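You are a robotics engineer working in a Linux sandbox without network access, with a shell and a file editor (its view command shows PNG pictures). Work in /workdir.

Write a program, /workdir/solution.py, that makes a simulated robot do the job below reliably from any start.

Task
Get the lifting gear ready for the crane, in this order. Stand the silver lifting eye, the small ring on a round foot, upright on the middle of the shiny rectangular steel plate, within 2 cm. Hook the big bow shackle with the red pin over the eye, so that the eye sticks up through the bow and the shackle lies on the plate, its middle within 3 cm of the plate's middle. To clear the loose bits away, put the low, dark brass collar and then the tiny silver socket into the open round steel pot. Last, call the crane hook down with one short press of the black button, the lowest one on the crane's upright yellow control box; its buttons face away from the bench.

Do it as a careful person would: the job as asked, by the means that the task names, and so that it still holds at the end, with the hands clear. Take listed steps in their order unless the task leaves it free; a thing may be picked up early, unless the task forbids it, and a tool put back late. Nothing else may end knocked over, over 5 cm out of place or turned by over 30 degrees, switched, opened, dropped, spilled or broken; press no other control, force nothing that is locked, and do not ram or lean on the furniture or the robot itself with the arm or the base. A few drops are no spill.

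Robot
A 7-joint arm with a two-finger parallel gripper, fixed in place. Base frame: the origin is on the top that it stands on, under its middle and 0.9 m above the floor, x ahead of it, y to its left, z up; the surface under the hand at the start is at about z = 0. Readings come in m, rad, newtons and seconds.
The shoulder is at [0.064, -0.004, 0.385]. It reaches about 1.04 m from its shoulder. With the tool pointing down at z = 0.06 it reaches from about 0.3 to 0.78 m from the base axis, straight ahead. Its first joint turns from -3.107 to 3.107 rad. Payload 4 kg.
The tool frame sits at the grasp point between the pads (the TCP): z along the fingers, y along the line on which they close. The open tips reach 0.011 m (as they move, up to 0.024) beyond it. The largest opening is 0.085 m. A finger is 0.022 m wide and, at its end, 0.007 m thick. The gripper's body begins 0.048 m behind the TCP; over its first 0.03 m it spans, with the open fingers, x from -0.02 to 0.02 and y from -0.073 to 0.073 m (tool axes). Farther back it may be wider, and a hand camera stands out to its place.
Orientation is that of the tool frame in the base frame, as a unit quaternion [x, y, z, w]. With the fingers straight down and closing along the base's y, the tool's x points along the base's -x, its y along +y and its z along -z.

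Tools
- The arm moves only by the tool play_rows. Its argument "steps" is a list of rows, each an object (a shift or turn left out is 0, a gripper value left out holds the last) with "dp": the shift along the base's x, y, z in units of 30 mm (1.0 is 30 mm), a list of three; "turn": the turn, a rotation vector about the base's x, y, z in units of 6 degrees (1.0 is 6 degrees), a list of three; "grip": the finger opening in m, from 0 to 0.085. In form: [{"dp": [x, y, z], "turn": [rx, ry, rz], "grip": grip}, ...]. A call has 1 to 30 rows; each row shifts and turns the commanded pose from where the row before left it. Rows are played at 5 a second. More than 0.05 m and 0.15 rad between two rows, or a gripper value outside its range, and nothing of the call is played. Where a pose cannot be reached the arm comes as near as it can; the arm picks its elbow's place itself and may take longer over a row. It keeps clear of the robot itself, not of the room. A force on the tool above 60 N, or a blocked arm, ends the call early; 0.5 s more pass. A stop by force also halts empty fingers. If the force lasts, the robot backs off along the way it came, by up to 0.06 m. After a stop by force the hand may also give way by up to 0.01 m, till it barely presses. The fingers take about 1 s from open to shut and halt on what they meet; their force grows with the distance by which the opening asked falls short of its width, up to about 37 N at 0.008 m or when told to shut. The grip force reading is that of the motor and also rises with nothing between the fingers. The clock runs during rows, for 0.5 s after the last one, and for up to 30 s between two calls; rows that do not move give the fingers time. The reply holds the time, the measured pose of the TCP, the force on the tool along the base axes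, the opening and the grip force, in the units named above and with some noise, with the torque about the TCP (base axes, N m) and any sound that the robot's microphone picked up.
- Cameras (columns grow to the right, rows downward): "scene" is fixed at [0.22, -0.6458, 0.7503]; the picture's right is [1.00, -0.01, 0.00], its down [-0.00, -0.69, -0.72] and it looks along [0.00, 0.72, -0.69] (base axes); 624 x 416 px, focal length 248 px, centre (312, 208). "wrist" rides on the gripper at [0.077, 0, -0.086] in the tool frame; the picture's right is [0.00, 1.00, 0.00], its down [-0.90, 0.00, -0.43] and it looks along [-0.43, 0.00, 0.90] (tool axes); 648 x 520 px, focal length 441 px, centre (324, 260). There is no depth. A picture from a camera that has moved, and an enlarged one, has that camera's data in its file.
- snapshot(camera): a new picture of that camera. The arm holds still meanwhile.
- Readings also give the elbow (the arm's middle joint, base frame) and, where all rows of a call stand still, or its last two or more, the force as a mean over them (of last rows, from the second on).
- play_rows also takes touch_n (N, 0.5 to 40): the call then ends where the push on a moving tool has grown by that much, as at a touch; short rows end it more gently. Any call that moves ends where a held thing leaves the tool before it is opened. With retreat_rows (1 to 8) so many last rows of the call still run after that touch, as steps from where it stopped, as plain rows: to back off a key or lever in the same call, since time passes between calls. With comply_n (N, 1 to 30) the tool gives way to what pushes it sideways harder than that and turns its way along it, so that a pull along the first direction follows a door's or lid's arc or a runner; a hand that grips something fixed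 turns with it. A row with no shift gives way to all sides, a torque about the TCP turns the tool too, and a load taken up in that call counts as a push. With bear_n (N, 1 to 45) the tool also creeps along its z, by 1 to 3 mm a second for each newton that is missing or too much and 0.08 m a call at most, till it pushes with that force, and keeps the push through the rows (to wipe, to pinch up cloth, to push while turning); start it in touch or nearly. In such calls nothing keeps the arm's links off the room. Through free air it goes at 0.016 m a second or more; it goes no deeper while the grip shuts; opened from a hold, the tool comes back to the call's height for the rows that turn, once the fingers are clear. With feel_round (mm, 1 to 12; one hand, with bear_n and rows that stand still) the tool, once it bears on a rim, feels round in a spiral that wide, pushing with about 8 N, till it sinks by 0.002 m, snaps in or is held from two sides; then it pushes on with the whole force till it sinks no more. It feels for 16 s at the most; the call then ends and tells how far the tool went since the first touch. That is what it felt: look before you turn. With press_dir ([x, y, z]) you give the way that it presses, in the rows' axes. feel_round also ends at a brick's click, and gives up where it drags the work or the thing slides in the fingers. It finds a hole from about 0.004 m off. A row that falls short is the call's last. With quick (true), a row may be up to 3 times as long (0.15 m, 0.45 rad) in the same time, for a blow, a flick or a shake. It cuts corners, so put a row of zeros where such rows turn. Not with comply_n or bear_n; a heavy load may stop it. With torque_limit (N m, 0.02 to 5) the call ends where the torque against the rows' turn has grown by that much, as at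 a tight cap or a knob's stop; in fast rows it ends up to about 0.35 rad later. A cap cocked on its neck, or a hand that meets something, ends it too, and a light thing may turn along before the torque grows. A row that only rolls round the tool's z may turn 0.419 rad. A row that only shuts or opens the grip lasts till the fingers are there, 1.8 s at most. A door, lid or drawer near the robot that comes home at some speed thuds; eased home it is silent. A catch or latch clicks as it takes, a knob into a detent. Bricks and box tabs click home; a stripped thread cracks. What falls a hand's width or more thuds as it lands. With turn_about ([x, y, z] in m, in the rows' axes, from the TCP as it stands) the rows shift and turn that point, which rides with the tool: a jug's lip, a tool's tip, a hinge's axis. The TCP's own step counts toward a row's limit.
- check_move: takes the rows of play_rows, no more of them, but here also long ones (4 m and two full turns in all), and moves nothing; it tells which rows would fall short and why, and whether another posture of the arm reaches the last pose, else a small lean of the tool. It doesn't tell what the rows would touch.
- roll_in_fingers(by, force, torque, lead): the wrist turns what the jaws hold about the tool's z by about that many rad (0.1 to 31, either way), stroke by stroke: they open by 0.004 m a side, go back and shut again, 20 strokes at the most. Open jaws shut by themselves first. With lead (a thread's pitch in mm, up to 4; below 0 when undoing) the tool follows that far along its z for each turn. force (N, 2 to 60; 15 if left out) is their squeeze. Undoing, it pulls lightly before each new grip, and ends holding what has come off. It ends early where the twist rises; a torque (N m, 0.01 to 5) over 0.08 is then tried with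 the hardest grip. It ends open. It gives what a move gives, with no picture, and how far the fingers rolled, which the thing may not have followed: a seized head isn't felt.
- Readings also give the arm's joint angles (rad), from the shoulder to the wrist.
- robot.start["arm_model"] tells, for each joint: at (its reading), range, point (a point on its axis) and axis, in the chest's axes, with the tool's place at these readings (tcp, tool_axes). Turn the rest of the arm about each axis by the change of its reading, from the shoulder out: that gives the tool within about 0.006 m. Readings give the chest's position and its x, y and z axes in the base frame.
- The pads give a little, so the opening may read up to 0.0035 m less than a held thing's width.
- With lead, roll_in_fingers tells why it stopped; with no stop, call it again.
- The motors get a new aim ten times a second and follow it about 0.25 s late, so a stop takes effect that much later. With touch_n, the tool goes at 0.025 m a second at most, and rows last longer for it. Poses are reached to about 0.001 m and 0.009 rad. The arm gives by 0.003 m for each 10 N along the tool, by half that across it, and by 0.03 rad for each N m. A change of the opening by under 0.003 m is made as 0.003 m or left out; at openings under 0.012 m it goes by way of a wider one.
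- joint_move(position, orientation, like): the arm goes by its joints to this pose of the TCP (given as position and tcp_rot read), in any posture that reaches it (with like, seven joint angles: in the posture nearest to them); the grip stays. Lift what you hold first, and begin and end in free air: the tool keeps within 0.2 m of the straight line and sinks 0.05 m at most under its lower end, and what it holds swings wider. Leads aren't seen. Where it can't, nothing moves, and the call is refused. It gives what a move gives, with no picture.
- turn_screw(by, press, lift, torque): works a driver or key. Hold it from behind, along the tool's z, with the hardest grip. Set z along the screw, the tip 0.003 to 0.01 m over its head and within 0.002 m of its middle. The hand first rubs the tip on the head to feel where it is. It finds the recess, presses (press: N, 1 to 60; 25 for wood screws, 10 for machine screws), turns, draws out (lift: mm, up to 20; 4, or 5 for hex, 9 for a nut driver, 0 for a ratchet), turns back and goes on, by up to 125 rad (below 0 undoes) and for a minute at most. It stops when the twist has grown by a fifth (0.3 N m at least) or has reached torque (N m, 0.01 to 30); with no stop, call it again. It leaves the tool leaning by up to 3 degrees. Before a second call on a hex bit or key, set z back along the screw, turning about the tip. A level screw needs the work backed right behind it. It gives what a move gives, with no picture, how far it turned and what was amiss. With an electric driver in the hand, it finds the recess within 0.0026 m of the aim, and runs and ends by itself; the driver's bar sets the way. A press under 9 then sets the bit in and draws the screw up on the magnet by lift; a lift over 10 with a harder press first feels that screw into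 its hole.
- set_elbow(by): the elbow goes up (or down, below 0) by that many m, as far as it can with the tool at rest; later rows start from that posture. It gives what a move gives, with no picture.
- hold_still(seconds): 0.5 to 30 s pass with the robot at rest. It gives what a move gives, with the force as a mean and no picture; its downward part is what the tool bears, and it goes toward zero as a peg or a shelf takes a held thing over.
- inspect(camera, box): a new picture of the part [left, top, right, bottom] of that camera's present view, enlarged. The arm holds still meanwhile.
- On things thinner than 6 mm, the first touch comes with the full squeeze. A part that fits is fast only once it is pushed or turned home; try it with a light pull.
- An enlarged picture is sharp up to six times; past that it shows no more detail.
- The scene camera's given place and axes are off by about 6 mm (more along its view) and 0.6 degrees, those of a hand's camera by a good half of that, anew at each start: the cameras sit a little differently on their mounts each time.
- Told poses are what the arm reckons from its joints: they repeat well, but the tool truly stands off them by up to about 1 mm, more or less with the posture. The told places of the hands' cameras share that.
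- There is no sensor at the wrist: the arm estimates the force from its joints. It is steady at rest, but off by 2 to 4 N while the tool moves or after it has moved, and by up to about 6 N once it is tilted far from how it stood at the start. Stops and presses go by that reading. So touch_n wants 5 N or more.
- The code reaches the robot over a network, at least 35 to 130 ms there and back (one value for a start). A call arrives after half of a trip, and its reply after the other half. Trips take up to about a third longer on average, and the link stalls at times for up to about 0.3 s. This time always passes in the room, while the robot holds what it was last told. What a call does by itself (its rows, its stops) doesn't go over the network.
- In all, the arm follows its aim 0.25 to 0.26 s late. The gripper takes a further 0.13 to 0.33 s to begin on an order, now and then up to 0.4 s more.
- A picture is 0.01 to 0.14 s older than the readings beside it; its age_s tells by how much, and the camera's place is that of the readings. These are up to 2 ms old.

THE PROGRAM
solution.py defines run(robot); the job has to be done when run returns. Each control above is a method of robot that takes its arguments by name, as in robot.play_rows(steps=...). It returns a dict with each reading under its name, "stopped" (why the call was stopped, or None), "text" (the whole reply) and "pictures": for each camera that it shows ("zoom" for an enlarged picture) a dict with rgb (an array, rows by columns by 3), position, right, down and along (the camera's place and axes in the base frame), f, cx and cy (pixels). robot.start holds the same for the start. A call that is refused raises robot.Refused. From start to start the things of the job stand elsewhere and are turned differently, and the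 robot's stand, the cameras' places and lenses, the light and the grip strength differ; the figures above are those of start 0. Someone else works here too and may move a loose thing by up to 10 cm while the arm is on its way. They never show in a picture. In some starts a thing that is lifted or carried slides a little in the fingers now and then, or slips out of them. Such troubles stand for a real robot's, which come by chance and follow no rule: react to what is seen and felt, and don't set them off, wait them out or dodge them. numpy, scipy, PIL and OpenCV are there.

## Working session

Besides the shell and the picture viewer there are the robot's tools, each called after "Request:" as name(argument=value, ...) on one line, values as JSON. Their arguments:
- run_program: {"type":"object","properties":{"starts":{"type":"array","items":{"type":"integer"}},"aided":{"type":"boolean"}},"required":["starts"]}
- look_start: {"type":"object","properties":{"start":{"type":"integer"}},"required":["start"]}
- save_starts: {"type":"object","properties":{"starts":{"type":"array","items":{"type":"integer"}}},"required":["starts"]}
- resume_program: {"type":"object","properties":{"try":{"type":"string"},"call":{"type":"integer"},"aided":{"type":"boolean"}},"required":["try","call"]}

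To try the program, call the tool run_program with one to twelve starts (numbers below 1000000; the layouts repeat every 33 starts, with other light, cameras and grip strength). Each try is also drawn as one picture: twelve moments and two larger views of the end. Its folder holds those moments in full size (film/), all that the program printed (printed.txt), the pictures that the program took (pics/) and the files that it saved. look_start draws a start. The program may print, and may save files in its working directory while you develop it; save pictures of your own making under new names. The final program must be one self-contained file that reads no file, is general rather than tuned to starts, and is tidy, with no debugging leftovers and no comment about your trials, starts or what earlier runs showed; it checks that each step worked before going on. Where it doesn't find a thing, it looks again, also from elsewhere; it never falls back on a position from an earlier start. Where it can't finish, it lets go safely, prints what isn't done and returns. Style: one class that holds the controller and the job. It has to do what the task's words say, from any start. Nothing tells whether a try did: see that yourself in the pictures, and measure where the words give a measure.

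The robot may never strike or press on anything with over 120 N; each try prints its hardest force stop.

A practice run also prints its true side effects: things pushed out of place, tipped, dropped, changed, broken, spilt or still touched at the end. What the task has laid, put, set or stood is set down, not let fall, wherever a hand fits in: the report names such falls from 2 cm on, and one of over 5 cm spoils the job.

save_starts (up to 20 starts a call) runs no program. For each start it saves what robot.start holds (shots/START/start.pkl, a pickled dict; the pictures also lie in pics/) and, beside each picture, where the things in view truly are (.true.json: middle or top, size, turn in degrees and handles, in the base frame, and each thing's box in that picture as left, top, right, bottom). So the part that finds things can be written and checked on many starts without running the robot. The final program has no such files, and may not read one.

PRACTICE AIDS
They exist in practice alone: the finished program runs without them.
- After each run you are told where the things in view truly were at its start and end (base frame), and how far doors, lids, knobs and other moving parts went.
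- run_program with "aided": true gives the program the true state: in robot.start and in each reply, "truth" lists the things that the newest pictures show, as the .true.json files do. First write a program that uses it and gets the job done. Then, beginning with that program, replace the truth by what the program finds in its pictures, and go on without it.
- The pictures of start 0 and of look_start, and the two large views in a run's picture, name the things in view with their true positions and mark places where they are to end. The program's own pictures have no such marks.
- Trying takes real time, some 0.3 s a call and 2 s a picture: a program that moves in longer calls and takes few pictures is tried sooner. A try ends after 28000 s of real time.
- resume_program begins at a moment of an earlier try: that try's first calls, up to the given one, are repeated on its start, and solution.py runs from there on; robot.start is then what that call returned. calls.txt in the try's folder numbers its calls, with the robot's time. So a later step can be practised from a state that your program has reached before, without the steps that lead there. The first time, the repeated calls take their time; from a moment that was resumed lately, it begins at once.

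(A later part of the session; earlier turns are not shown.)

```bash
cd /workdir; cat dev/p3_job.py
```

```text
class LiftingGearJob:
    """The controller and the job. A setback raises RuntimeError; the job then goes on from what it sees."""

    def __init__(self, robot):
        self.robot = robot
        self.reply = self.hand = None
        self.held = None
        self.things = {}
        self.last_seen = {}
        self.upset = set()
        self.fixtures = []
        self.hemmed_in = False
        self.pot_home = None
        self.box = None
        self.box_doubt = 0.0
        self.crane = dict(CRANE)
        self.hook_called = False
        self.camera_error = np.eye(4)
        self.wood = None
        self.unswept = np.ones((len(CLUTTER_PROBES),) + GROUND.shape[:2], bool)
        self.clutter = None
        told = {key: np.array(value) for key, value in robot.start['arm_model'].items()}
        self.arm = SimpleNamespace(angles=told['at'], limits=told['range'].T, points=told['point'], axes=told['axis'],
                                   hand=pose(told['tcp'], told['tool_axes'].T), chest=robot.start['chest position'])
        self.take_in(robot.start)

    # ------------------------------------------------------------ moving

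    def take_in(self, reply):
        self.reply = reply
        self.hand = pose(reply['position'], Rotation.from_quat(reply['tcp_rot']).as_matrix())

    @property
    def opening(self):
        return self.reply['opening']

    @property
    def load(self):
        """Balls around what is held, in the tool frame; the heavy shackle needs room to droop in as well."""
        if not self.held:
            return np.zeros((0, 4))
        frames = [self.held.frame] + [self.settled() @ SHACKLE_DROOP] * (self.held.name == 'shackle')
        points = carried(np.array(frames), THINGS[self.held.name].hull).reshape(-1, 3)
        return np.column_stack([points, np.full(len(points), 0.002)])

    def set_fingers(self, opening):
        self.take_in(self.robot.play_rows(steps=[{'grip': float(min(opening, OPEN))}]))

    def holding(self):
        return self.held and self.opening > self.held.width / 2 - 0.001

    def check_hold(self):
        if self.held and (not self.holding() or 'left the tool' in (self.reply['stopped'] or '')):
            raise RuntimeError(f'the {self.held.name} slipped out of the fingers')

    def play(self, hands, **options):
        """Plays the rows that lead from the first pose through the others, till one is stopped."""
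        shifts = np.diff(place_of(hands), axis=0) / ROW_SHIFT
        axes = Rotation.from_matrix(hands[:, :3, :3])
        turns = (axes[1:] * axes[:-1].inv()).as_rotvec() / ROW_TURN
        rows = [{'dp': shift.tolist(), 'turn': turn.tolist()} for shift, turn in zip(shifts, turns)]
        for first in range(0, len(rows), ROWS_PER_CALL):
            self.take_in(self.robot.play_rows(steps=rows[first:first + ROWS_PER_CALL], **options))
            self.check_hold()
            if self.reply['stopped']:
                break

    def follow(self, hands, **options):
        """Goes through some poses; returns whether a touch ended that early. From a hindrance it backs off."""
        hands = np.concatenate([[self.hand], hands])
        self.play(hands, **options)
        stopped = self.reply['stopped']
        if not stopped and (length(place_of(self.hand) - place_of(hands[-1])) > 0.01
                            or angle_between(self.hand, hands[-1]) > 0.05):
            stopped = 'the hand fell short'
            self.play(straight(hands[-1], self.hand))
        if stopped and 'touch_n' not in options:
            reached = length(place_of(hands) - place_of(self.hand)).argmin()
            self.play(straight(self.hand, *hands[max(reached - 4, 0):max(reached, 1)][::-1]))
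            raise RuntimeError(stopped)
        return bool(stopped)

    def slide(self, *goals, step=0.02, **options):
        """Moves in straight lines from goal to goal; returns whether a touch ended that early."""
        return self.follow(straight(self.hand, *goals, step=step)[1:], **options)

    def rooms(self, points, radii, skip=()):
        """How far sets of balls keep from each known obstacle, and from the low clutter on the bench."""
        distances = [block(np.eye(4), *extents)(points) for extents in STAND]
        if self.box is not None:
            distances += [block(self.box, *extents)(points) - self.box_doubt * (name == 'box')
                          for name, extents in self.crane.items() if name not in skip]
        for name, frame in self.things.items():
            if name not in skip:
                body = THINGS[name]
                extents = body.middle[:, None] + body.size[:, None] * [-0.5, 0.5] - [[0], [0], [0.001]]
                distances.append(block(frame, *extents, body.rounding)(points))
        low = np.ones(points.shape[:-1])
        if self.clutter is not None:
            layers = joined(sample(self.clutter, (points[..., :2] - GROUND[0, 0, :2]) / CELL),
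                            points[..., 2:] - CLUTTER_TOPS)
            distances, low = distances + [layers[..., -1]], layers[..., :-1].min(-1)
        return (np.array(distances) - radii).min(-1), (low - radii).min(-1)

    def least_room(self, points, skip=()):
        rooms, low_room = self.rooms(points, 0, skip)
        return np.minimum(rooms.min(0), low_room)

    def strain(self, hands, angles, places, opening, skip=(), margin=0.02):
        """For each pose: how far it is out of reach or in collision, and how crowded it is."""
        bare_hand = hand_balls(opening)
        balls = np.vstack([bare_hand, self.load])
        shoulder, elbow, wrist = (places[..., joint, None, :] for joint in (1, 3, 5))
        shares = np.array([[0], [0.25], [0.5], [0.75]])
        points = np.concatenate([carried(hands, balls[:, :3]), elbow + shares * (wrist - elbow),
                                 elbow + 0.7 * shares[1:] * (shoulder - elbow)], -2)
        radii = np.concatenate([balls[:, 3], np.full(7, ARM_RADIUS)])
        span = length(place_of(hands) - WRIST_TO_TCP * hands[..., :3, 2] - SHOULDER)
        overrun = np.maximum(abs(angles - np.clip(angles, *self.arm.limits)) - 0.005, 0).sum(-1)
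        rooms, low_room = self.rooms(points, radii, skip)
        lowest = (points[..., :len(bare_hand), 2] - bare_hand[:, 3]).min(-1)
        excess = (abs(span - np.clip(span, *WRIST_SPAN)) + 0.1 * overrun
                  + np.maximum(0.001 - lowest, 0) + np.maximum(0.002 - rooms, 0).sum(0))
        crowding = (np.maximum(1 - rooms / margin, 0) ** 2).sum(0) + np.maximum(1 - low_room / margin, 0) ** 2
        stretch = (np.maximum(span - WRIST_SPAN[1] + 0.03, 0) / 0.025) ** 2
        contortion = np.minimum(np.maximum(abs(angles) - EASY_ANGLES, 0) ** 2 * 5, 1.5).sum(-1)
        return excess, crowding + stretch + contortion + 300 * np.maximum(0.002 - low_room, 0)

    def present(self):
        """The hand's pose in polar form, its twist counted as the wrist is wound, and the joint angles."""
        polar, angles = to_polar(self.hand), np.array(self.reply['joint angles'])
        wound = angles[2] * np.cos(angles[3]) + angles[4] * np.cos(angles[5]) + angles[6]
        polar[3] = wound + wrapped(polar[3] - wound)
        return polar, angles

    def choose(self, hands_for, low, high, wish, opening, skip=(), margin=0.02):
        """The parameters of the best among a family of moves, or None; hands_for lists each move's poses."""
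        start, start_angles = self.present()

        def rate(parameters):
            hands = hands_for(parameters)
            first = to_polar(hands[:, 0])
            way = np.concatenate([between(start, first, 10), hands], 1)
            angles, places = postures(self.arm, np.tile(start_angles, (len(hands), 1)), way)
            excess, crowding = self.strain(hands, angles[:, 10:], places[:, 10:], opening, skip, margin)
            effort = 0.25 * length((first - start) * POLAR_WEIGHTS)
            return 2000 * excess.max(-1) + crowding.max(-1) + effort + wish(parameters, hands), excess.max()

        for count in (250, 900):
            best = search(lambda parameters: rate(parameters)[0], low, high, count)
            if rate(best[None])[1] < 0.001:
                return SimpleNamespace(parameters=best, hands=hands_for(best[None])[0])
        return None

    def route(self, goal):
        """Corners, in polar form, of a clear way to a pose; None if none is found."""
        (start, angles), end = self.present(), to_polar(goal)
        angles = angles[None]
        stuck = self.strain(self.hand[None], angles, arm_at(self.arm, angles)[0], self.opening)[0][0]

        def legs(starts, ends, angles, pardon):
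            hands = between(starts, ends, 24)
            angles, places = postures(self.arm, angles, hands)
            excess, crowding = self.strain(hands, angles, places, self.opening, margin=0.04)
            burden = 1 + 6 * crowding.mean(-1)
            if self.held:
                height = carried(hands, self.load[:, :3])[..., 2].min(-1)
                over_floor = ~self.on_bench(place_of(hands))
                burden += (6 * height + 300 * np.maximum(CARRY_HEIGHT - height, 0) + 10 * over_floor).mean(-1)
            cost = (length((ends - starts) * POLAR_WEIGHTS) + 0.02) * burden
            clear = (excess.max(-1) < pardon + 0.0015) & (excess[:, -1] < 0.0015)
            return np.where(clear, cost, np.inf), angles[:, -1]

        ways, costs, direct = start[None, None], np.zeros(1), length((end - start) * POLAR_WEIGHTS)
        best, least = [start, end], legs(start[None], end[None], angles, stuck)[0][0]
        for corners in range(12):
            if least < (2 * direct + 0.4 * corners if corners else 1.3 * direct + 0.05):
                break
            parents = RANDOM.integers(len(ways), size=160)
            last = ways[parents, -1]
            scatter = RANDOM.normal(size=last.shape) * RANDOM.uniform(0.2, 1, (len(last), 1)) ** 2
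            fresh = last + RANDOM.uniform(0, 1, (len(last), 1)) * (end - last) + scatter * POLAR_SCATTER
            if corners or not np.isfinite(least):
                fresh[::2, 1:] = RANDOM.uniform(*TUCKED, (len(last) // 2, 5))
                fresh[::2, 0] += RANDOM.normal(size=len(last) // 2) * 0.3
            cost, reached = legs(last, fresh, angles[parents], stuck if ways.shape[1] == 1 else 0)
            keep = np.isfinite(cost)
            if keep.any():
                ways = np.concatenate([ways[parents], fresh[:, None]], 1)[keep]
                costs, angles = (costs[parents] + cost)[keep], reached[keep]
                totals = costs + legs(ways[:, -1], end[None], angles, 0)[0]
                if totals.min() < least:
                    best, least = [*ways[totals.argmin()], end], totals.min()
        return best if np.isfinite(least) else None

    def travel(self, goal):
        """Goes to a pose through free air; tells whether there was a way."""
        corners = self.route(goal)
        if corners is None:
            return False
        hands = np.concatenate([[self.hand]] + [between(*leg, 200) for leg in zip(corners, corners[1:])])
        axes = Rotation.from_matrix(hands[:, :3, :3])
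        shift, turn = (0.02, 0.09) if self.held else (0.035, 0.125)
        covered = np.cumsum(np.maximum(length(np.diff(place_of(hands), axis=0)) / shift,
                                       (axes[1:] * axes[:-1].inv()).magnitude() / turn))
        paces = np.concatenate([[0.4], np.ones(int(covered[-1]) + 1), [0.4]]).cumsum()
        self.follow(hands[1:][np.searchsorted(covered, paces / paces[-1] * covered[-1] - 1e-9)])
        return True

    def begin(self, move, purpose):
        """Goes to the first pose of a chosen move."""
        if move is None or not self.travel(move.hands[0]):
            raise RuntimeError(f'there is no clear way to {purpose}')

    # ------------------------------------------------------------ looking

    def take_picture(self, camera='wrist', part=None):
        """A new picture, or an enlarged part of one, with the robot's own fingers marked as hiding it."""
        reply = self.robot.inspect(camera=camera, box=part) if part else self.robot.snapshot(camera=camera)
        correction = self.hand @ self.camera_error @ np.linalg.inv(self.hand) if camera == 'wrist' else np.eye(4)
        picture = picture_from(reply['pictures']['zoom' if part else camera], correction)
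        picture.camera = camera
        if self.wood is not None:
            for finger in np.swapaxes(hand_balls(self.opening)[:32].reshape(2, 2, 8, 4), 0, 1):
                for link in (finger[:, :3], finger[:, 2:5], finger[:, 4:]):
                    cover(picture, self.hand, link.reshape(-1, 4) + [0, 0, 0, 0.001 if self.held else 0.003])
        return picture

    def enlarged(self, picture, body, frame):
        pixels = pixels_of(picture, carried(frame, body.hull))
        share = max(1.3 * (np.ptp(pixels, axis=0) / picture.size).max() + 0.06, 1 / 6)
        if share > 0.6:
            return picture
        half = share * picture.size / 2
        middle = np.clip((pixels.min(0) + pixels.max(0)) / 2, half, picture.size - half)
        return self.take_picture(picture.camera, [int(edge) for edge in (*(middle - half), *(middle + half))])

    def view(self, spot, distance, sight=-UP):
        """Brings the hand's camera to look at a spot, as nearly along sight as is safe; tells if it did."""
        ray = CAMERA_AXES @ unit(np.array([0, -0.1, 1]))

        def hands_for(parameters):
            axes = hand_axes(*parameters.T[:3])
            return pose(spot - (axes @ (CAMERA_PLACE + parameters[:, 3:] * ray)[..., None])[..., 0], axes)[:, None]

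        def wish(parameters, hands):
            return (4 * (1 - hands[:, 0, :3, :3] @ ray @ sight) + abs(parameters[:, 3] / distance - 1)
                    + 0.2 * (parameters[:, 1:3] ** 2).sum(-1))

        move = self.choose(hands_for, [-4, -1.1, -1.1, 0.8 * distance], [4, 1.1, 1.1, 1.5 * distance],
                           wish, self.opening, margin=0.05)
        return move is not None and self.travel(move.hands[0])

    def on_bench(self, places):
        return carried(np.linalg.inv(self.box), places)[..., 1] > BENCH_EDGE

    def floor_at(self, places, name):
        """The height of what the named thing would lie on at each place."""
        heights = np.zeros(places.shape[:-1])
        if name != 'plate' and 'plate' in self.things:
            local = abs(carried(np.linalg.inv(self.things['plate']), places))
            heights = heights + PLATE_TOP * (local < THINGS['plate'].size / 2)[..., :2].all(-1)
        if name != 'pot' and 'pot' in self.things:
            heights = heights + POT_FLOOR * (length((places - place_of(self.things['pot']))[..., :2]) < 0.04)
        return heights

    def bare_in(self, picture, wood, names):
        """Where a picture shows the bench's wood or one of the named things."""
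        bare = stuffs(picture, wood)['wood']
        for name in names:
            body, frame = THINGS[name], self.things[name]
            if sample(picture.clear, pixels_of(picture, carried(frame, body.hull))).any():
                bare[silhouette(picture, body, frame, 0.007) & (picture.clear > 0)] = 1
        if self.held:
            bare[silhouette(picture, THINGS[self.held.name], self.hand @ self.held.frame, 0.005)] = 0
        return bare

    def sweep(self, picture, bare, slack=0.0):
        """Notes as free the space through which a picture shows bare ground; wide clutter counts as tall."""
        for layer, height in zip(self.unswept, CLUTTER_PROBES):
            layer &= ~shrunk(sample(bare, pixels_of(picture, GROUND + height * UP)) > 0.5, slack / CELL)
        open_bench = self.on_bench(GROUND - 0.02 * self.box[:3, 1]) & (block(np.eye(4), *STAND[0])(GROUND) > 0.07)
        layers = list(np.logical_and.accumulate(self.unswept) & open_bench)
        layers = [np.uint8(layer) for layer in layers + [shrunk(layers[-1], 0.045 / CELL)]]
        self.clutter = np.dstack([np.clip(cv2.distanceTransform(1 - layer, cv2.DIST_L2, 3) - cv2.distanceTransform(
            layer, cv2.DIST_L2, 3), -4, 100) * CELL for layer in layers])

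    def screens(self, name):
        """The meshes of things that may hide part of the named one."""
        frames = {**self.things, **({self.held.name: self.hand @ self.held.frame} if self.held else {})}
        return [carried(frame, THINGS[other].mesh) for other, frame in frames.items() if other not in (name, 'plate')]

    def confirm(self, picture, name, guess):
        """Fits a thing closely near a guessed pose, and notes it if it is there; one that was handled may lean."""
        body, known = THINGS[name], self.things.get(name)
        if sample(picture.clear, pixels_of(picture, carried(guess, body.hull))).mean() < 0.15:
            return False
        close, screens = self.enlarged(picture, body, guess), self.screens(name)
        flat = laid(body, guess, self.floor_at(carried(guess, body.middle), name))
        turn, spin = 0.35 * (rest_of(body, guess).period > 0), 0.2 * (body.rests[0].period > 0)

        def bettered(best, starts, play, axes=np.eye(3)):
            rival = max((fit([close], body, start, play, 0.3 * body.step, 0.1 * body.step, axes, screens, True)
                         for start in starts), key=lambda result: result[1])
            return rival if rival[1] > best[1] + 0.06 else best

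        best = flat, 0
        if guess is known:
            best = bettered(best, [flat], (0.002, 0.002, 0, 0, 0, turn / 8))
        best = bettered(best, [flat], (0.008, 0.008, 0, 0, 0, turn))
        if name in self.upset and best[1] < (0.72 if spin else body.mark):
            floors = np.unique(self.floor_at(carried(guess, body.hull), name))
            leans = about(carried(guess, body.middle), LEANS[:7 if spin else 5] @ guess[:3, :3].T) @ guess
            starts = [shifted(lean, (floor - bottom(body, lean)) * UP) for lean in leans for floor in floors]
            best = bettered(best, starts, (0.01, 0.01, 0.01, 0.15, 0.15, spin), guess[:3, :3])
        frame, score = best
        if score < body.mark - BENEFIT_OF_DOUBT or not looks_right(close, self.wood, body, frame):
            return False
        if (known is None or gap(known, frame) > 0.012) and not self.stands_out(close, name, frame, score):
            return False
        self.things[name] = frame
        return True

    def stands_out(self, picture, name, frame, score):
        """Whether a find at a new place is a thing of its own, not a part of another or of the clutter."""
        body, others = THINGS[name], [other for other in self.things if other != name]
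        bare, middle = self.bare_in(picture, self.wood, others), carried(frame, body.middle)
        if any(length(middle - fixture) < 0.02 for fixture in self.fixtures):
            return False
        toppled_in_clutter = frame[2, 2] < 0.7 and self.rooms(middle[None] * [1, 1, 0], 0)[1] < 0.005
        if toppled_in_clutter and leak(picture, bare, body, frame, np.inf) > 2 * LEAK_LIMIT:
            return False
        own = own_agreement(picture, body, frame, [(THINGS[other], self.things[other]) for other in others])
        return min(score - max(leak(picture, bare, body, frame) - LEAK_LIMIT, 0), own + BENEFIT_OF_DOUBT) >= body.mark

    def candidates(self, picture, name):
        """Poses at which a picture may show a thing, the likeliest first; one that was handled may lie on its side."""
        body, masks = THINGS[name], stuffs(picture, self.wood)
        axis = np.arange(-1, 1, body.step)
        places = np.stack(np.meshgrid(axis, axis, [0.0]), -1).reshape(-1, 3)
        places = places[self.on_bench(places) & (length(places) < 1)]
        places[:, 2] = self.floor_at(places, name)
        window = int(0.7 * body.size.max() * picture.focus / picture.place[2]) + 1
        unlike_wood = cv2.blur(masks['dark'] + masks['steel'], (window, window))
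        places = places[sample(unlike_wood, pixels_of(picture, places + 0.7 * body.size[2] * UP)) > 0.04]
        bare, guesses = self.bare_in(picture, self.wood, set(self.things) - {name}), []
        for lying in body.rests if name in self.upset else body.rests[:1]:
            play = (body.step, body.step, 0, 0, 0, 4 * body.step / body.size.max() * (lying.period > 0))
            guesses += [fit([picture], body, guess, play, 0.4 * body.step, 0.001, screens=self.screens(name))
                        for guess in scan(picture, bare, body, lying, places)]
        return [frame for frame, score in sorted(guesses, key=lambda guess: -guess[1])
                if score > 0.35 and looks_right(picture, self.wood, body, frame)
                and leak(picture, bare, body, frame) < 2 * LEAK_LIMIT]

    def see(self, *names, picture=None):
        """Looks for things from where the hand is, first where they were; returns those that it found."""
        picture = picture or self.take_picture()
        found = [name for name in names
                 if (name in self.things and self.confirm(picture, name, self.things[name]))
                 or any(self.confirm(picture, name, guess) for guess in self.candidates(picture, name)[:5])]
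        self.sweep(picture, self.bare_in(picture, self.wood, self.things))
        return found

    def seek(self, names, around):
        """Looks over the bench, outward from a place and from several heights, till the things are found."""
        cells = GROUND[::5, ::5].reshape(-1, 3)
        cells = cells[self.on_bench(cells) & (length(cells) > 0.2) & (length(cells) < 0.97)]
        for distance, views in ((0.3, 2 * (set(names) <= self.upset)), (0.45, 10), (0.33, 16)):
            unseen = cells[np.argsort(length(cells - around))]
            for _ in range(views):
                missing = [name for name in names if name not in self.things]
                if not missing or not len(unseen):
                    break
                nearest = length(unseen - unseen[0])
                shown = nearest < 0.1 * distance
                if self.view(unseen[nearest < 0.45 * distance].mean(0), distance):
                    picture = self.take_picture()
                    self.see(*missing, picture=picture)
                    border = max(0.4 * THINGS[name].size.max() for name in missing) * picture.focus / distance
                    inner = np.uint8(shrunk(np.pad(picture.clear[1:-1, 1:-1], 1), max(border, 45)))
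                    shown |= sample(inner, pixels_of(picture, unseen + 0.03 * UP)) > 0
                unseen = unseen[~shown]
            if views:
                self.upset |= set(names) - set(self.things)
        for name in names:
            if name not in self.things:
                raise RuntimeError(f'the {name} is not to be seen')

    def forget(self, name):
        self.last_seen[name] = place_of(self.things.pop(name))

    def look_at(self, name, *others):
        """Finds a thing's pose from close above, seeking it where it has gone; others near it are checked too."""
        for _ in range(4):
            if name not in self.things:
                self.seek([name], self.last_seen.get(name, place_of(self.hand)))
            before, others = self.things[name], [other for other in others if other in self.things]
            self.view(carried(before, THINGS[name].middle), 0.2 + 0.7 * max(THINGS[name].size.max(), 0.1))
            found = self.see(name, *others)
            if name not in found:
                self.forget(name)
            elif gap(before, self.things[name]) < 0.03:
                return found
        raise RuntimeError(f'the {name} could not be made out')

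    def sight_box(self, picture, doubt):
        """Corrects the control box's frame from a picture; tells whether the box was made out."""
        play = doubt, doubt, 0, 0, 0, 0.04 * (picture.camera == 'wrist')
        frame, score = fit([self.enlarged(picture, BOX, self.box)], BOX, self.box, play, 0.002 + doubt / 12, 0.0012)
        if score > 0.4:
            self.box = frame
        return score > 0.4

    def get_bearings(self):
        """Draws the hand in, calibrates its camera on the pads, and finds the crane's box and the bench."""
        self.set_fingers(OPEN)
        picture = self.take_picture()
        pads, score = fit([picture], PADS, self.hand, (0.014, 0.014, 0.014, 0.004, 0.004, 0.01), 0.001, 0.0003,
                          picture.axes)
        if score > 0.5:
            self.camera_error = np.linalg.inv(pads) @ self.hand
        scenes = [self.take_picture('scene')]
        for azimuth in (to_polar(self.hand)[0], 0, 0.8, -0.8):
            now = to_polar(self.hand)
            self.slide(*between(now, np.array([azimuth, 0.3, 0.29, *now[3:]]), 8), touch_n=15)
            scenes.append(self.take_picture('scene'))
            self.box = box_in(scenes[-1])
            if self.box is not None and self.sight_box(scenes[-1], 0.05):
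                break
        else:
            raise RuntimeError('the control box is not to be seen')
        for scene in scenes:
            self.sweep(scene, self.bare_in(scene, wood_colour(scene), ()), 0.025)
        self.box_doubt = 0.05
        ahead = SHOULDER * [1, 1, 0] + 0.4 * self.box[:3, 0]
        self.view(ahead, 0.45)
        self.wood = wood_colour(self.take_picture())
        for turn in (0, 0.4, -0.4):
            middle = carried(self.box, BOX.middle + 0.05 * UP)
            if (self.view(middle, 0.4, unit(level(bearing(middle) + turn) - 0.6 * UP))
                    and self.sight_box(self.take_picture(), 0.06)):
                self.box_doubt = 0.0
                break
        self.seek(list(THINGS), ahead)
```

```bash
cd /workdir; cat dev/p4_steps.py
```

```text
    # ------------------------------------------------------------ taking and setting down

    def grips_for(self, name):
        return rest_of(THINGS[name], self.things[name]).grips

    def plan_grasp(self, name, grips):
        """The pose to look from, the poses on the way in and the grasp itself, by one of the grips."""
        frame, first = self.things[name], grips[0]
        base = frame @ np.linalg.inv(rest_of(THINGS[name], frame).frame)
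        aim = -frame[:3, 2] if name in ('eye', 'shackle') and grips is not END_GRIPS else -UP
        tips, floor = hand_balls(first.width)[:32:8], self.floor_at(place_of(base), name)
        spots, sides, depths, widths = (np.array([getattr(each, trait) for each in grips])
                                        for trait in ('spot', 'side', 'depth', 'width'))

        def hands_for(parameters):
            which = parameters[:, 3].astype(int)
            axes = hand_axes(sides[which] + parameters[:, 0], parameters[:, 1], parameters[:, 2])
            grasp = base @ pose(spots[which] - axes[..., 2] * (tip_depth(widths) - depths)[which, None], axes)
            lowest = (carried(grasp, tips[:, :3])[..., 2] - tips[:, 3]).min(-1, keepdims=True)
            grasp = shifted(grasp, np.maximum(floor + 0.002 - lowest, 0) * UP)
            way_in = [shifted(grasp, (0.7 * UP - 0.3 * grasp[:, :3, 2]) * rise + first.waist * base[:3, 0])
                      for rise in (0.095, 0.05, 0.02, 0)]
            return np.stack(way_in + [grasp], 1)

        def wish(parameters, hands):
            slant = np.arccos(np.clip(hands[:, -1, :3, 2] @ aim, -1, 1))
            askew = parameters[:, 2] ** 2 + (first.twist < 1) * parameters[:, 0] ** 2
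            return 2 * (slant / first.lean) ** 2 + 100 * askew + 40 * widths[parameters[:, 3].astype(int)]

        play = np.array([first.twist, first.lean, 0.05])
        skip = [name] + [other for other in ('eye', 'shackle')
                         if other in self.things and gap(self.things[other], frame) < 0.03]
        return self.choose(hands_for, [*-play, 0], [*play, len(grips) - 1e-6], wish, first.opening, skip)

    def needs_room(self, name):
        """Whether a thing has to be moved before its proper grip can take it."""
        hemmed_in, self.hemmed_in = self.hemmed_in, False
        return hemmed_in or self.plan_grasp(name, self.grips_for(name)) is None

    def close_in(self, name, grips):
        """Brings the open fingers just over a thing; returns the grip and its poses, or None if the thing moved."""
        planned_for = self.things[name]
        move = self.plan_grasp(name, grips)
        self.begin(move, f'take the {name}')
        chosen, hands = grips[int(move.parameters[3])], move.hands
        for stage in (0, 1):
            if not self.see(name):
                self.look_at(name)
                return None
            if gap(planned_for, self.things[name]) > 0.006 or angle_between(planned_for, self.things[name]) > 0.15:
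                return None
            hands = self.things[name] @ np.linalg.inv(planned_for) @ move.hands
            if stage == 0:
                self.set_fingers(chosen.opening)
                self.slide(hands[1])
        return chosen, hands

    def grasp(self, name, grips=None):
        """Closes the fingers on a thing, after a last look at it; returns the poses of the way back."""
        for _ in range(5):
            self.set_fingers(OPEN)
            ready = self.close_in(name, grips or self.grips_for(name))
            if ready:
                break
        else:
            raise RuntimeError(f'the {name} does not keep still')
        frame, (chosen, (over, near, _, down, closed)) = self.things[name], ready
        self.upset.add(name)
        self.slide(near, down, closed, touch_n=10)
        arrived = length(place_of(self.hand) - place_of(closed)) < 0.004
        self.hemmed_in = not arrived and grips is None
        if arrived:
            self.set_fingers(0)
        if not arrived or abs(self.opening - chosen.width) > chosen.slack:
            self.set_fingers(chosen.opening)
            self.slide(near, over)
            raise RuntimeError(f'the fingers missed the {name}')
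        self.held = SimpleNamespace(name=name, frame=np.linalg.inv(self.hand) @ frame, width=self.opening,
                                    lying=rest_of(THINGS[name], frame).frame)
        self.forget(name)
        return near, over

    def pick(self, name, grips=None):
        """Takes a thing and lifts it, gently at first: what does not come along is no loose thing."""
        near, over = self.grasp(name, grips)
        if self.slide(near, step=0.005, touch_n=25):
            self.fixtures.append(carried(self.hand @ self.held.frame, THINGS[name].middle))
            self.let_go(0.02, near, over)
            self.forget(name)
            raise RuntimeError(f'what was taken for the {name} is fixed')
        self.slide(over, step=0.012)
        self.inspect_load()

    def inspect_load(self):
        """Checks the hold; the heavy shackle may droop between the pads, so its pose is found anew."""
        self.check_hold()
        if self.held.name != 'shackle':
            return
        body, frame = THINGS['shackle'], self.hand @ self.held.frame
        close = self.enlarged(self.take_picture(), body, frame)

        def fitted(start, play):
            return fit([close], body, start, play, 0.35 * body.step, 0.1 * body.step, self.hand[:3, :3])

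        _, before = fitted(frame, (0.001, 0.0005, 0.001, 0, 0, 0))
        frame, score = max((fitted(self.hand @ start, (0.008, 0.0005, 0.012, 0, 0.3, 0))
                            for start in (self.held.frame, self.settled(), self.settled() @ SHACKLE_DROOP)),
                           key=lambda result: result[1])
        if score > max(0.45, before + 0.08):
            self.held.frame = np.linalg.inv(self.hand) @ frame

    def settled(self):
        """The load's pose in the hand once it rests: the heavy shackle then swings level between the pads."""
        if self.held.name != 'shackle':
            return self.held.frame
        return about(SHACKLE_PIVOT, [0, np.arcsin(self.held.frame[2, 0]), 0]) @ self.held.frame

    def bring(self, target, plan):
        """Carries the load over its target, till a look from there bears the plan out; returns its poses."""
        for _ in range(5):
            planned_for, held = self.things[target], self.settled()
            move = plan()
            self.begin(move, f'bring the {self.held.name} to the {target}')
            self.inspect_load()
            if not self.see(target):
                self.look_at(target)
                self.begin(move, f'bring the {self.held.name} to the {target}')
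            if gap(planned_for, self.things[target]) < 0.008 and angle_between(held, self.settled()) < 0.1:
                return self.corrected(move.hands, target, planned_for, held)
        raise RuntimeError(f'the {target} does not keep still')

    def corrected(self, hands, target, planned_for, held):
        """Planned poses, shifted by what the target and the load in the fingers have moved since."""
        slid = hands[-1, :3, :3] @ (place_of(self.settled()) - place_of(held))
        return shifted(hands, (place_of(self.things[target]) - place_of(planned_for)) * [1, 1, 0] - slid)

    def plan_setting(self, goals, play, rise, wish, skip=(), spot=np.zeros(3)):
        """Poses over one of the goals for the load, which may be turned about a spot; the last is 1 cm over it."""
        in_hand = np.linalg.inv(self.settled())

        def hands_for(parameters):
            turn = about(spot, parameters[:, 2:3] * UP) @ about(spot, parameters[:, :3] * [1, 1, 0])
            there = goals[parameters[:, 3].astype(int)] @ turn @ in_hand
            return np.stack([shifted(there, height * UP) for height in (rise, rise / 2, 0.01)], 1)

        return self.choose(hands_for, [*-np.array(play), 0], [*play, len(goals) - 1e-6],
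                           lambda parameters, hands: wish(parameters), min(self.opening + 0.025, OPEN), skip)

    def lower(self, *hands):
        """Lowers the load through planned poses and on till it rests; returns how much too high it did."""
        force, last = 15 if self.held.name == 'shackle' else 7, hands[-1]
        if not self.slide(*hands, step=0.008, touch_n=force):
            self.slide(shifted(last, -0.018 * UP), step=0.002, touch_n=force)
        return self.hand[2, 3] - last[2, 3] + 0.01

    def let_go(self, spare, *way_out):
        """Opens the fingers by spare and leaves; the load is noted as lying where it was let go."""
        name, frame = self.held.name, self.hand @ self.settled()
        self.held = None
        self.things[name] = laid(THINGS[name], frame, self.floor_at(place_of(frame), name))
        self.set_fingers(self.opening + spare)
        self.slide(*way_out)

    def put_aside(self):
        """Sets the load down on a free part of the bench, lying as it was found."""
        places = GROUND[::4, ::4].reshape(-1, 3)
        places = places[self.on_bench(places - 0.08 * self.box[:3, 1]) & (length(places) < 0.75)]
        distances = length(places - place_of(self.hand))
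        places, distances = places[np.argsort(distances)[:600]], np.sort(distances)[:600]
        goals = upright(places, RANDOM.uniform(-np.pi, np.pi, len(places))) @ self.held.lying

        def wish(parameters):
            which = parameters[:, 3].astype(int)
            return 3 * distances[which] + 30 * np.maximum(0.09 - self.least_room(places[which, None] + 0.01 * UP), 0)

        move = self.plan_setting(goals, (0.01, 0.01, 0.01), 0.08, wish)
        self.begin(move, f'set the {self.held.name} down')
        self.lower(move.hands[-1])
        self.let_go(0.025, move.hands[0])

    def drag(self, name, grips, change, riders=()):
        """Slides a thing, and those that ride in it, over the bench: as nearly by the change as there is room for."""
        frame, way_back = self.things[name], np.array(self.grasp(name, grips))
        start = self.hand

        def hands_for(changes):
            return np.stack([shifted(slid(frame, share * changes) @ start, 0.006 * UP)
                             for share in (0.25, 0.5, 0.75, 1)], 1)

        move = self.choose(hands_for, -DRAG_PLAY, DRAG_PLAY,
                           lambda changes, _: length((changes - change) * [100, 100, 10]), self.opening, riders)
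        if move is not None:
            self.slide(*shifted(move.hands, -0.005 * UP), step=0.008, touch_n=25)
        motion = self.hand @ np.linalg.inv(start)
        self.things.update({rider: motion @ self.things[rider] for rider in riders})
        self.let_go(0.02, *(motion @ way_back))
        self.set_fingers(OPEN)

    def recover(self):
        """Empties the hand after a setback, and raises it."""
        self.take_in(self.robot.hold_still(seconds=1))
        if self.holding():
            self.slide(shifted(self.hand, max(0.13 - self.hand[2, 3], 0) * UP), step=0.012)
            self.put_aside()
        elif self.held:
            self.last_seen[self.held.name], self.held = place_of(self.hand @ self.held.frame), None
            self.slide(shifted(self.hand, max(0.13 - self.hand[2, 3], 0) * UP))

    # ------------------------------------------------------------ the steps of the job

    def eye_stands(self):
        eye, plate = self.things.get('eye'), self.things.get('plate')
        if eye is None or plate is None:
            return False
        ringed = 'shackle' in self.things and gap(self.things['shackle'], eye) < 0.03
        return eye[2, 2] > 0.97 and gap(eye, plate) < (0.017 if ringed else 0.012)

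    def stand_eye(self):
        self.look_at('plate')
        if 'shackle' in self.things and gap(self.things['shackle'], self.things['plate']) < 0.09:
            self.pick('shackle')
            self.put_aside()
        self.look_at('eye')
        if self.things['eye'][2, 2] < 0.5 and self.needs_room('eye'):
            self.pick('eye', END_GRIPS)
            return self.put_aside()
        self.pick('eye')

        def wish(parameters):
            return 40 * (parameters[:, :2] ** 2).sum(-1) + 3 * parameters[:, 2] ** 2 + 5 * (abs(parameters[:, 2]) > 0.3)

        hands = self.bring('plate', lambda: self.plan_setting(
            self.things['plate'] @ upright([0, 0, PLATE_TOP], [0, np.pi]), (0.45, 0.45, 1.6), 0.12, wish))
        self.lower(hands[-1])
        self.let_go(0.03, hands[0])
        self.set_fingers(OPEN)
        self.look_at('eye', 'plate')

    def shackle_hooked(self):
        if not self.eye_stands() or 'shackle' not in self.things:
            return False
        shackle = self.things['shackle']
        eye = carried(np.linalg.inv(shackle), place_of(self.things['eye']))
        return length(eye - EYE_IN_BOW) < 0.015 and shackle[2, 2] > 0.99 and gap(shackle, self.things['plate']) < 0.028

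    def draw_out_shackle(self):
        """Slides the shackle along the bench to where there is room for the arm and the open hand around it."""
        frame, body = self.things['shackle'], THINGS['shackle']
        proper = frame @ pose(body.rests[0].grips[0].spot + 0.008 * UP, hand_axes(0, 0, 0))

        def grasps_for(changes):
            return np.stack([shifted(slid(frame, changes) @ proper, rise * UP) for rise in (0.095, 0)], 1)

        def wish(changes, _):
            room = self.least_room(carried(slid(frame, changes) @ frame, body.hull), ['shackle'])
            return 300 * np.maximum(0.015 - room, 0) + 10 * length(changes[:, :2]) + changes[:, 2] ** 2

        aim = self.choose(grasps_for, -DRAG_PLAY, DRAG_PLAY, wish, OPEN, ['shackle'], margin=0.035)
        if aim is None:
            raise RuntimeError('there is no room to take the shackle')
        self.drag('shackle', DRAG_GRIPS, aim.parameters)

    def hook_shackle(self):
        if abs(wrapped(yaw_of(self.things['eye']) - yaw_of(self.things['plate']), np.pi)) > 0.45:
            return self.stand_eye()
        self.look_at('shackle')
        if self.needs_room('shackle'):
            return self.draw_out_shackle()
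        self.pick('shackle')

        def plan():
            eye = self.things['eye']
            if not self.eye_stands():
                raise RuntimeError('the eye no longer stands on the plate')
            goals = upright(place_of(eye), yaw_of(eye) + np.array([0, np.pi])) @ pose(-EYE_IN_BOW)
            return self.plan_setting(goals, (0.03, 0.1, 0.25), 0.13,
                                     lambda parameters: parameters[:, :3] ** 2 @ [200, 60, 10],
                                     ['plate', 'eye'], EYE_IN_BOW)

        hands = self.bring('eye', plan)
        for _ in range(3):
            self.slide(shifted(hands[-1], 0.06 * UP), step=0.01)
            planned_for, held = self.things['eye'], self.settled()
            self.inspect_load()
            if self.confirm(self.take_picture(), 'eye', planned_for):
                hands = self.corrected(hands, 'eye', planned_for, held)
            droop = abs(np.arcsin(self.held.frame[2, 0]))
            ahead = (0.005 + 0.02 * droop) * (hands[-1] @ self.settled())[:3, 0]
            self.slide(shifted(hands[-1], ahead + 0.06 * UP))
            if self.lower(shifted(hands[-1], ahead + 0.012 * UP), hands[-1]) < 0.006:
                break
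        else:
            raise RuntimeError('the shackle does not go down over the eye')
        self.let_go(OPEN, hands[0])
        self.check_plate()

    def check_plate(self):
        if 'eye' not in self.look_at('shackle', 'eye', 'plate'):
            self.look_at('eye', 'plate')

    def in_pot(self, name):
        if name not in self.things or 'pot' not in self.things:
            return False
        return gap(self.things[name] @ pose(THINGS[name].middle), self.things['pot']) < 0.042

    def contents(self):
        return [name for name in ('collar', 'socket') if self.in_pot(name)]

    def move_pot_from(self, name):
        """Slides the pot out of the hand's way to a bit that lies close by it."""
        pot, bit = self.things['pot'], place_of(self.things[name])
        hands_way = bit - np.linspace(0, 0.25, 6)[:, None] * unit(bit * [1, 1, 0])

        def cost(shifts):
            places = place_of(pot) + shifts
            rooms = [self.least_room(carried(shifted(pot, share * shifts), THINGS['pot'].hull),
                                     ['pot'] + self.contents()) - 0.02 * share for share in (0.3, 0.6, 1)]
            apart = length(places[:, None] - hands_way).min(-1)
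            farther = np.maximum(length(places) - max(length(place_of(pot)), 0.75), 0)
            return (300 * np.maximum(-np.min(rooms, 0), 0) + 100 * np.maximum(0.14 - apart, 0) + 100 * farther
                    + 100 * ~self.on_bench(places - 0.06 * self.box[:3, 1]) + 10 * length(shifts))

        if self.pot_home is None:
            self.pot_home = pot
        self.drag('pot', RIM_GRIPS, search(cost, -DRAG_PLAY * [1, 1, 0], DRAG_PLAY * [1, 1, 0]), self.contents())

    def pot_at_home(self):
        return self.pot_home is None or ('pot' in self.things and gap(self.things['pot'], self.pot_home) < 0.02)

    def put_pot_back(self):
        self.look_at('pot')
        self.drag('pot', RIM_GRIPS, place_of(self.pot_home) - place_of(self.things['pot']), self.contents())
        self.look_at('pot', *self.contents())

    def plan_release(self):
        """Poses on the way into the pot, ending where the load is as low as the hand can bring it."""
        middle, opening, load = place_of(self.things['pot']), self.opening + 0.006, self.load
        balls = np.vstack([hand_balls(opening), load])
        centre = carried(self.held.frame, THINGS[self.held.name].middle)
        inside = self.contents()
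        neighbour = place_of(self.things[inside[0]]) - middle if inside else np.zeros(3)

        def hands_for(parameters):
            axes = hand_axes(*parameters.T[:3])
            there = pose(middle + parameters[:, 3:] - axes @ centre, axes)
            return np.stack([shifted(there, UP * up - axes[..., 2] * out) for out, up in (
                (0.07, 0.06), (0.07, 0), (0.055, 0), (0.04, 0), (0.025, 0), (0.012, 0), (0, 0))], 1)

        def room(hands):
            points = carried(hands, balls[:, :3]) - middle
            wall = np.interp(points[..., 2], *POT_WALL) - length(points[..., :2])
            return (joined(wall, points[..., 2] - POT_WALL[0][-1]) - balls[:, 3]).min((-2, -1))

        def wish(parameters, hands):
            fall = carried(hands[:, -1], load[:, :3])[..., 2].min(-1) - POT_FLOOR
            apart = length(parameters[:, 3:5] - neighbour[:2])
            return (3000 * np.maximum(0.003 - room(hands), 0) + 300 * abs(fall) + (parameters[:, 1:3] ** 2).sum(-1)
                    + 120 * np.maximum((0.031 if inside else 0.014) - apart, 0))

        move = self.choose(hands_for, [-4, -0.8, -0.8, -0.025, -0.025, 0.015], [4, 0.8, 0.8, 0.025, 0.025, 0.06],
                           wish, opening, ['pot'] + inside)
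        return move if move and room(move.hands) > 0 else None

    def trace(self, name):
        """Finds a lost bit; one that slipped over the pot's mouth and is nowhere else has fallen into the pot."""
        place, pot = self.last_seen.get(name, SHOULDER), self.things['pot']
        try:
            self.see(name)
            self.seek([name], place)
        except RuntimeError:
            if gap(pose(place), pot) > POT_WALL[1][-1]:
                raise
            self.things[name] = shifted(pot, POT_FLOOR * UP)

    def put_in_pot(self, name):
        self.look_at('pot')
        if name not in self.things:
            return self.trace(name)
        self.look_at(name)
        if self.in_pot(name):
            return
        if not self.needs_room(name):
            self.pick(name)
        elif gap(self.things[name], self.things['pot']) < 0.13 and self.plan_grasp('pot', RIM_GRIPS):
            return self.move_pot_from(name)
        else:
            self.pick(name, LOOSE_GRIPS[name])
        hands = self.bring('pot', self.plan_release)
        self.slide(hands[1], step=0.012)
        self.slide(hands[-1], step=0.005, touch_n=6)
        if carried(self.hand @ self.held.frame, THINGS[name].middle)[2] > 0.065:
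            raise RuntimeError(f'the {name} does not go into the pot')
        self.let_go(0.006, hands[1], hands[0])
        self.set_fingers(OPEN)
        self.look_at('pot', name)

    def plan_press(self):
        """Poses from which the corner of the shut fingers comes straight onto the black button."""
        inward, spot = self.box[:3, 1], carried(self.box, BUTTON)

        def hands_for(parameters):
            axes = hand_axes(*parameters.T)
            corner = np.clip(3 * inward @ axes, -1, 1) * [0.009, 0.005, 0] + [0, 0, 0.0225]
            touching = pose(spot - (axes @ corner[..., None])[..., 0], axes)
            return np.stack([shifted(touching, -inward * out - axes[..., 2] * back)
                             for out, back in ((0.05, 0.06), (0.01, 0), (-0.003, 0))], 1)

        def wish(_, hands):
            return -3 * hands[:, 0, :3, 2] @ inward + 0.3 * hands[:, 0, :3, 0] @ inward

        side = bearing(-inward)
        return self.choose(hands_for, [side - 2, -1.3, -1.3], [side + 2, 1.3, 1.3], wish, 0, ['button', 'box'])

    def call_hook(self):
        self.look_at('plate')
        self.check_plate()
        if not self.shackle_hooked():
            return
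        for outward in (0.5, 0.9, 0.2):
            sight = self.box[:3, :3] @ unit(np.array([1, outward, -0.4]))
            if self.view(carried(self.box, BUTTON + 0.03 * UP), 0.25, sight):
                picture = self.take_picture()
                if self.sight_box(picture, 0.01):
                    keys = pixels_of(picture, carried(self.box, [BUTTON, WHITE_BUTTON]))
                    black, white = sample(picture.colours, keys)[:, 2]
                    if black < white - 0.5:
                        break
        else:
            raise RuntimeError('the black button is not to be seen')
        self.set_fingers(0)
        self.crane['hook'] = LOWERED_HOOK
        move, inward = self.plan_press(), self.box[:3, 1]
        self.begin(move, 'press the black button')
        self.slide(move.hands[1], step=0.012)
        depths = np.array([0, 0.005, 0.01, 0.015, 0.02, 0.005, -0.005])
        self.play(shifted(self.hand, depths[:, None] * inward), touch_n=15, retreat_rows=2)
        self.hook_called = 'click' in str(self.reply.get('heard'))
        self.slide(move.hands[0])

    def steps(self):
        """The steps in their order: what each is called, whether it is done, and how it is done."""
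        return [('stand the eye on the plate', self.eye_stands(), self.stand_eye),
                ('hook the shackle over the eye', self.shackle_hooked(), self.hook_shackle),
                ('put the collar into the pot', self.in_pot('collar'), lambda: self.put_in_pot('collar')),
                ('put the socket into the pot', self.in_pot('socket'), lambda: self.put_in_pot('socket')),
                ('leave the pot in its place', self.pot_at_home(), self.put_pot_back),
                ('call the hook down', self.hook_called, self.call_hook)]

    def give_up(self, reason):
        """Empties the hand, right below it if there is no other way, and tells what is left to do."""
        with suppress(RuntimeError, self.robot.Refused):
            self.recover()
        with suppress(RuntimeError, self.robot.Refused):
            if self.held:
                over = self.hand
                self.lower(shifted(over, (0.01 - place_of(over @ self.settled())[2]) * UP))
                self.let_go(0.025, over)
        for title, done, _ in self.steps():
            if not done:
                print(f'Not done: {title} ({reason})')

    def run(self):
        """Does the first step that is not done, over and over, till all are or one setback keeps coming back."""
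        setback, reasons = False, ['the steps before it did not hold']
        for _ in range(ROUNDS):
            try:
                if setback:
                    self.recover()
                if self.wood is None:
                    self.get_bearings()
                left = [do for _, done, do in self.steps() if not done]
                if not left:
                    return
                left[0]()
                setback = False
            except (RuntimeError, self.robot.Refused) as error:
                setback = True
                reasons.append(str(error))
                if reasons.count(reasons[-1]) > PATIENCE:
                    break
        self.give_up(reasons[-1])
```

```bash
cd /workdir; head -c 1500 runs/029_start5009/calls.txt; echo ...; cat calls.py; ls runs/029_start5009/pics | tail -60 | grep png | tr '\n' ' '
```

```text
1 1.2 s play_rows
2 1.3 s snapshot
3 1.6 s snapshot
4 9.8 s play_rows
5 9.9 s snapshot
6 10.2 s inspect
7 16.1 s play_rows
8 16.2 s snapshot
9 23.1 s play_rows
10 23.8 s play_rows
11 23.9 s snapshot
12 27.6 s play_rows
13 27.6 s snapshot
14 31.4 s inspect
15 31.6 s inspect
16 34.3 s play_rows
17 34.4 s snapshot
18 37.0 s inspect
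19 40.7 s play_rows
20 40.8 s snapshot
21 44.9 s play_rows
22 45.0 s snapshot
23 45.4 s inspect
24 50.3 s play_rows
25 50.4 s snapshot
26 50.7 s inspect
27 51.1 s inspect
28 57.1 s play_rows
29 57.2 s snapshot
30 62.5 s play_rows
31 62.6 s snapshot
32 70.3 s play_rows
33 70.4 s snapshot
34 70.7 s inspect
35 70.9 s inspect
36 77.6 s play_rows
37 77.7 s snapshot
38 84.7 s play_rows
39 84.7 s snapshot
40 89.0 s play_rows
41 89.1 s snapshot
42 90.2 s inspect
43 92.9 s play_rows
44 93.0 s snapshot
45 94.5 s inspect
46 94.9 s inspect
47 98.5 s play_rows
48 98.6 s snapshot
49 100.0 s inspect
50 102.8 s play_rows
51 102.8 s snapshot
52 107.2 s play_rows
53 107.3 s snapshot
54 108.2 s inspect
55 112.8 s play_rows
56 112.9 s snapshot
57 114.7 s inspect
58 115.1 s inspect
59 115.5 s inspect
60 115.9 s inspect
61 120.8 s play_rows
62 120.9 s snapshot
63 122.4 s inspect
64 122.8 s inspect
65 127.5 s play_rows
66 127.5 s snapshot
67 134.1 s play_rows
68 134.2 s snapshot
69 135.6 s inspect
70 139.0 s play_rows
71 139.1 s snapshot
72 142.9 s play_rows
73 142.9 s snapshot
74 143.0 s inspect
75 143.9 s play_rows
76 147.2 s play_rows
77 147.3 s snapshot
78 147.3 s inspe...
import sys,numpy as np
from rl import *
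d,c=load(sys.argv[1])
for i in range(int(sys.argv[2]),int(sys.argv[3])):
    n,k,r,st=c[i]
    if r is None: print(i,n,'refused'); continue
    if 'position' not in r: continue
    g=[x['grip'] for x in k.get('steps',[]) if 'grip' in x]
    print(i,n[:8],len(k.get('steps',[])),np.round(g,3).tolist(),k.get('touch_n',''),np.round(np.array(r['position'])*1000).astype(int).tolist(),'op',r['opening'],'gf',r['grasp_force'],'F',np.round(r['force'],1).tolist(),(r.get('stopped') or '')[:40],r.get('heard') or '')
381_wrist.png 382_zoom.png 384_wrist.png 385_zoom.png 389_wrist.png 390_zoom.png 393_wrist.png 394_zoom.png 397_wrist.png 398_zoom.png 401_wrist.png 402_zoom.png 405_wrist.png 406_zoom.png 409_wrist.png 410_zoom.png 413_wrist.png 414_zoom.png 417_wrist.png 418_zoom.png 421_wrist.png 422_zoom.png 425_wrist.png 426_zoom.png 429_wrist.png 430_zoom.png 433_wrist.png 434_zoom.png 437_wrist.png 438_zoom.png 
```

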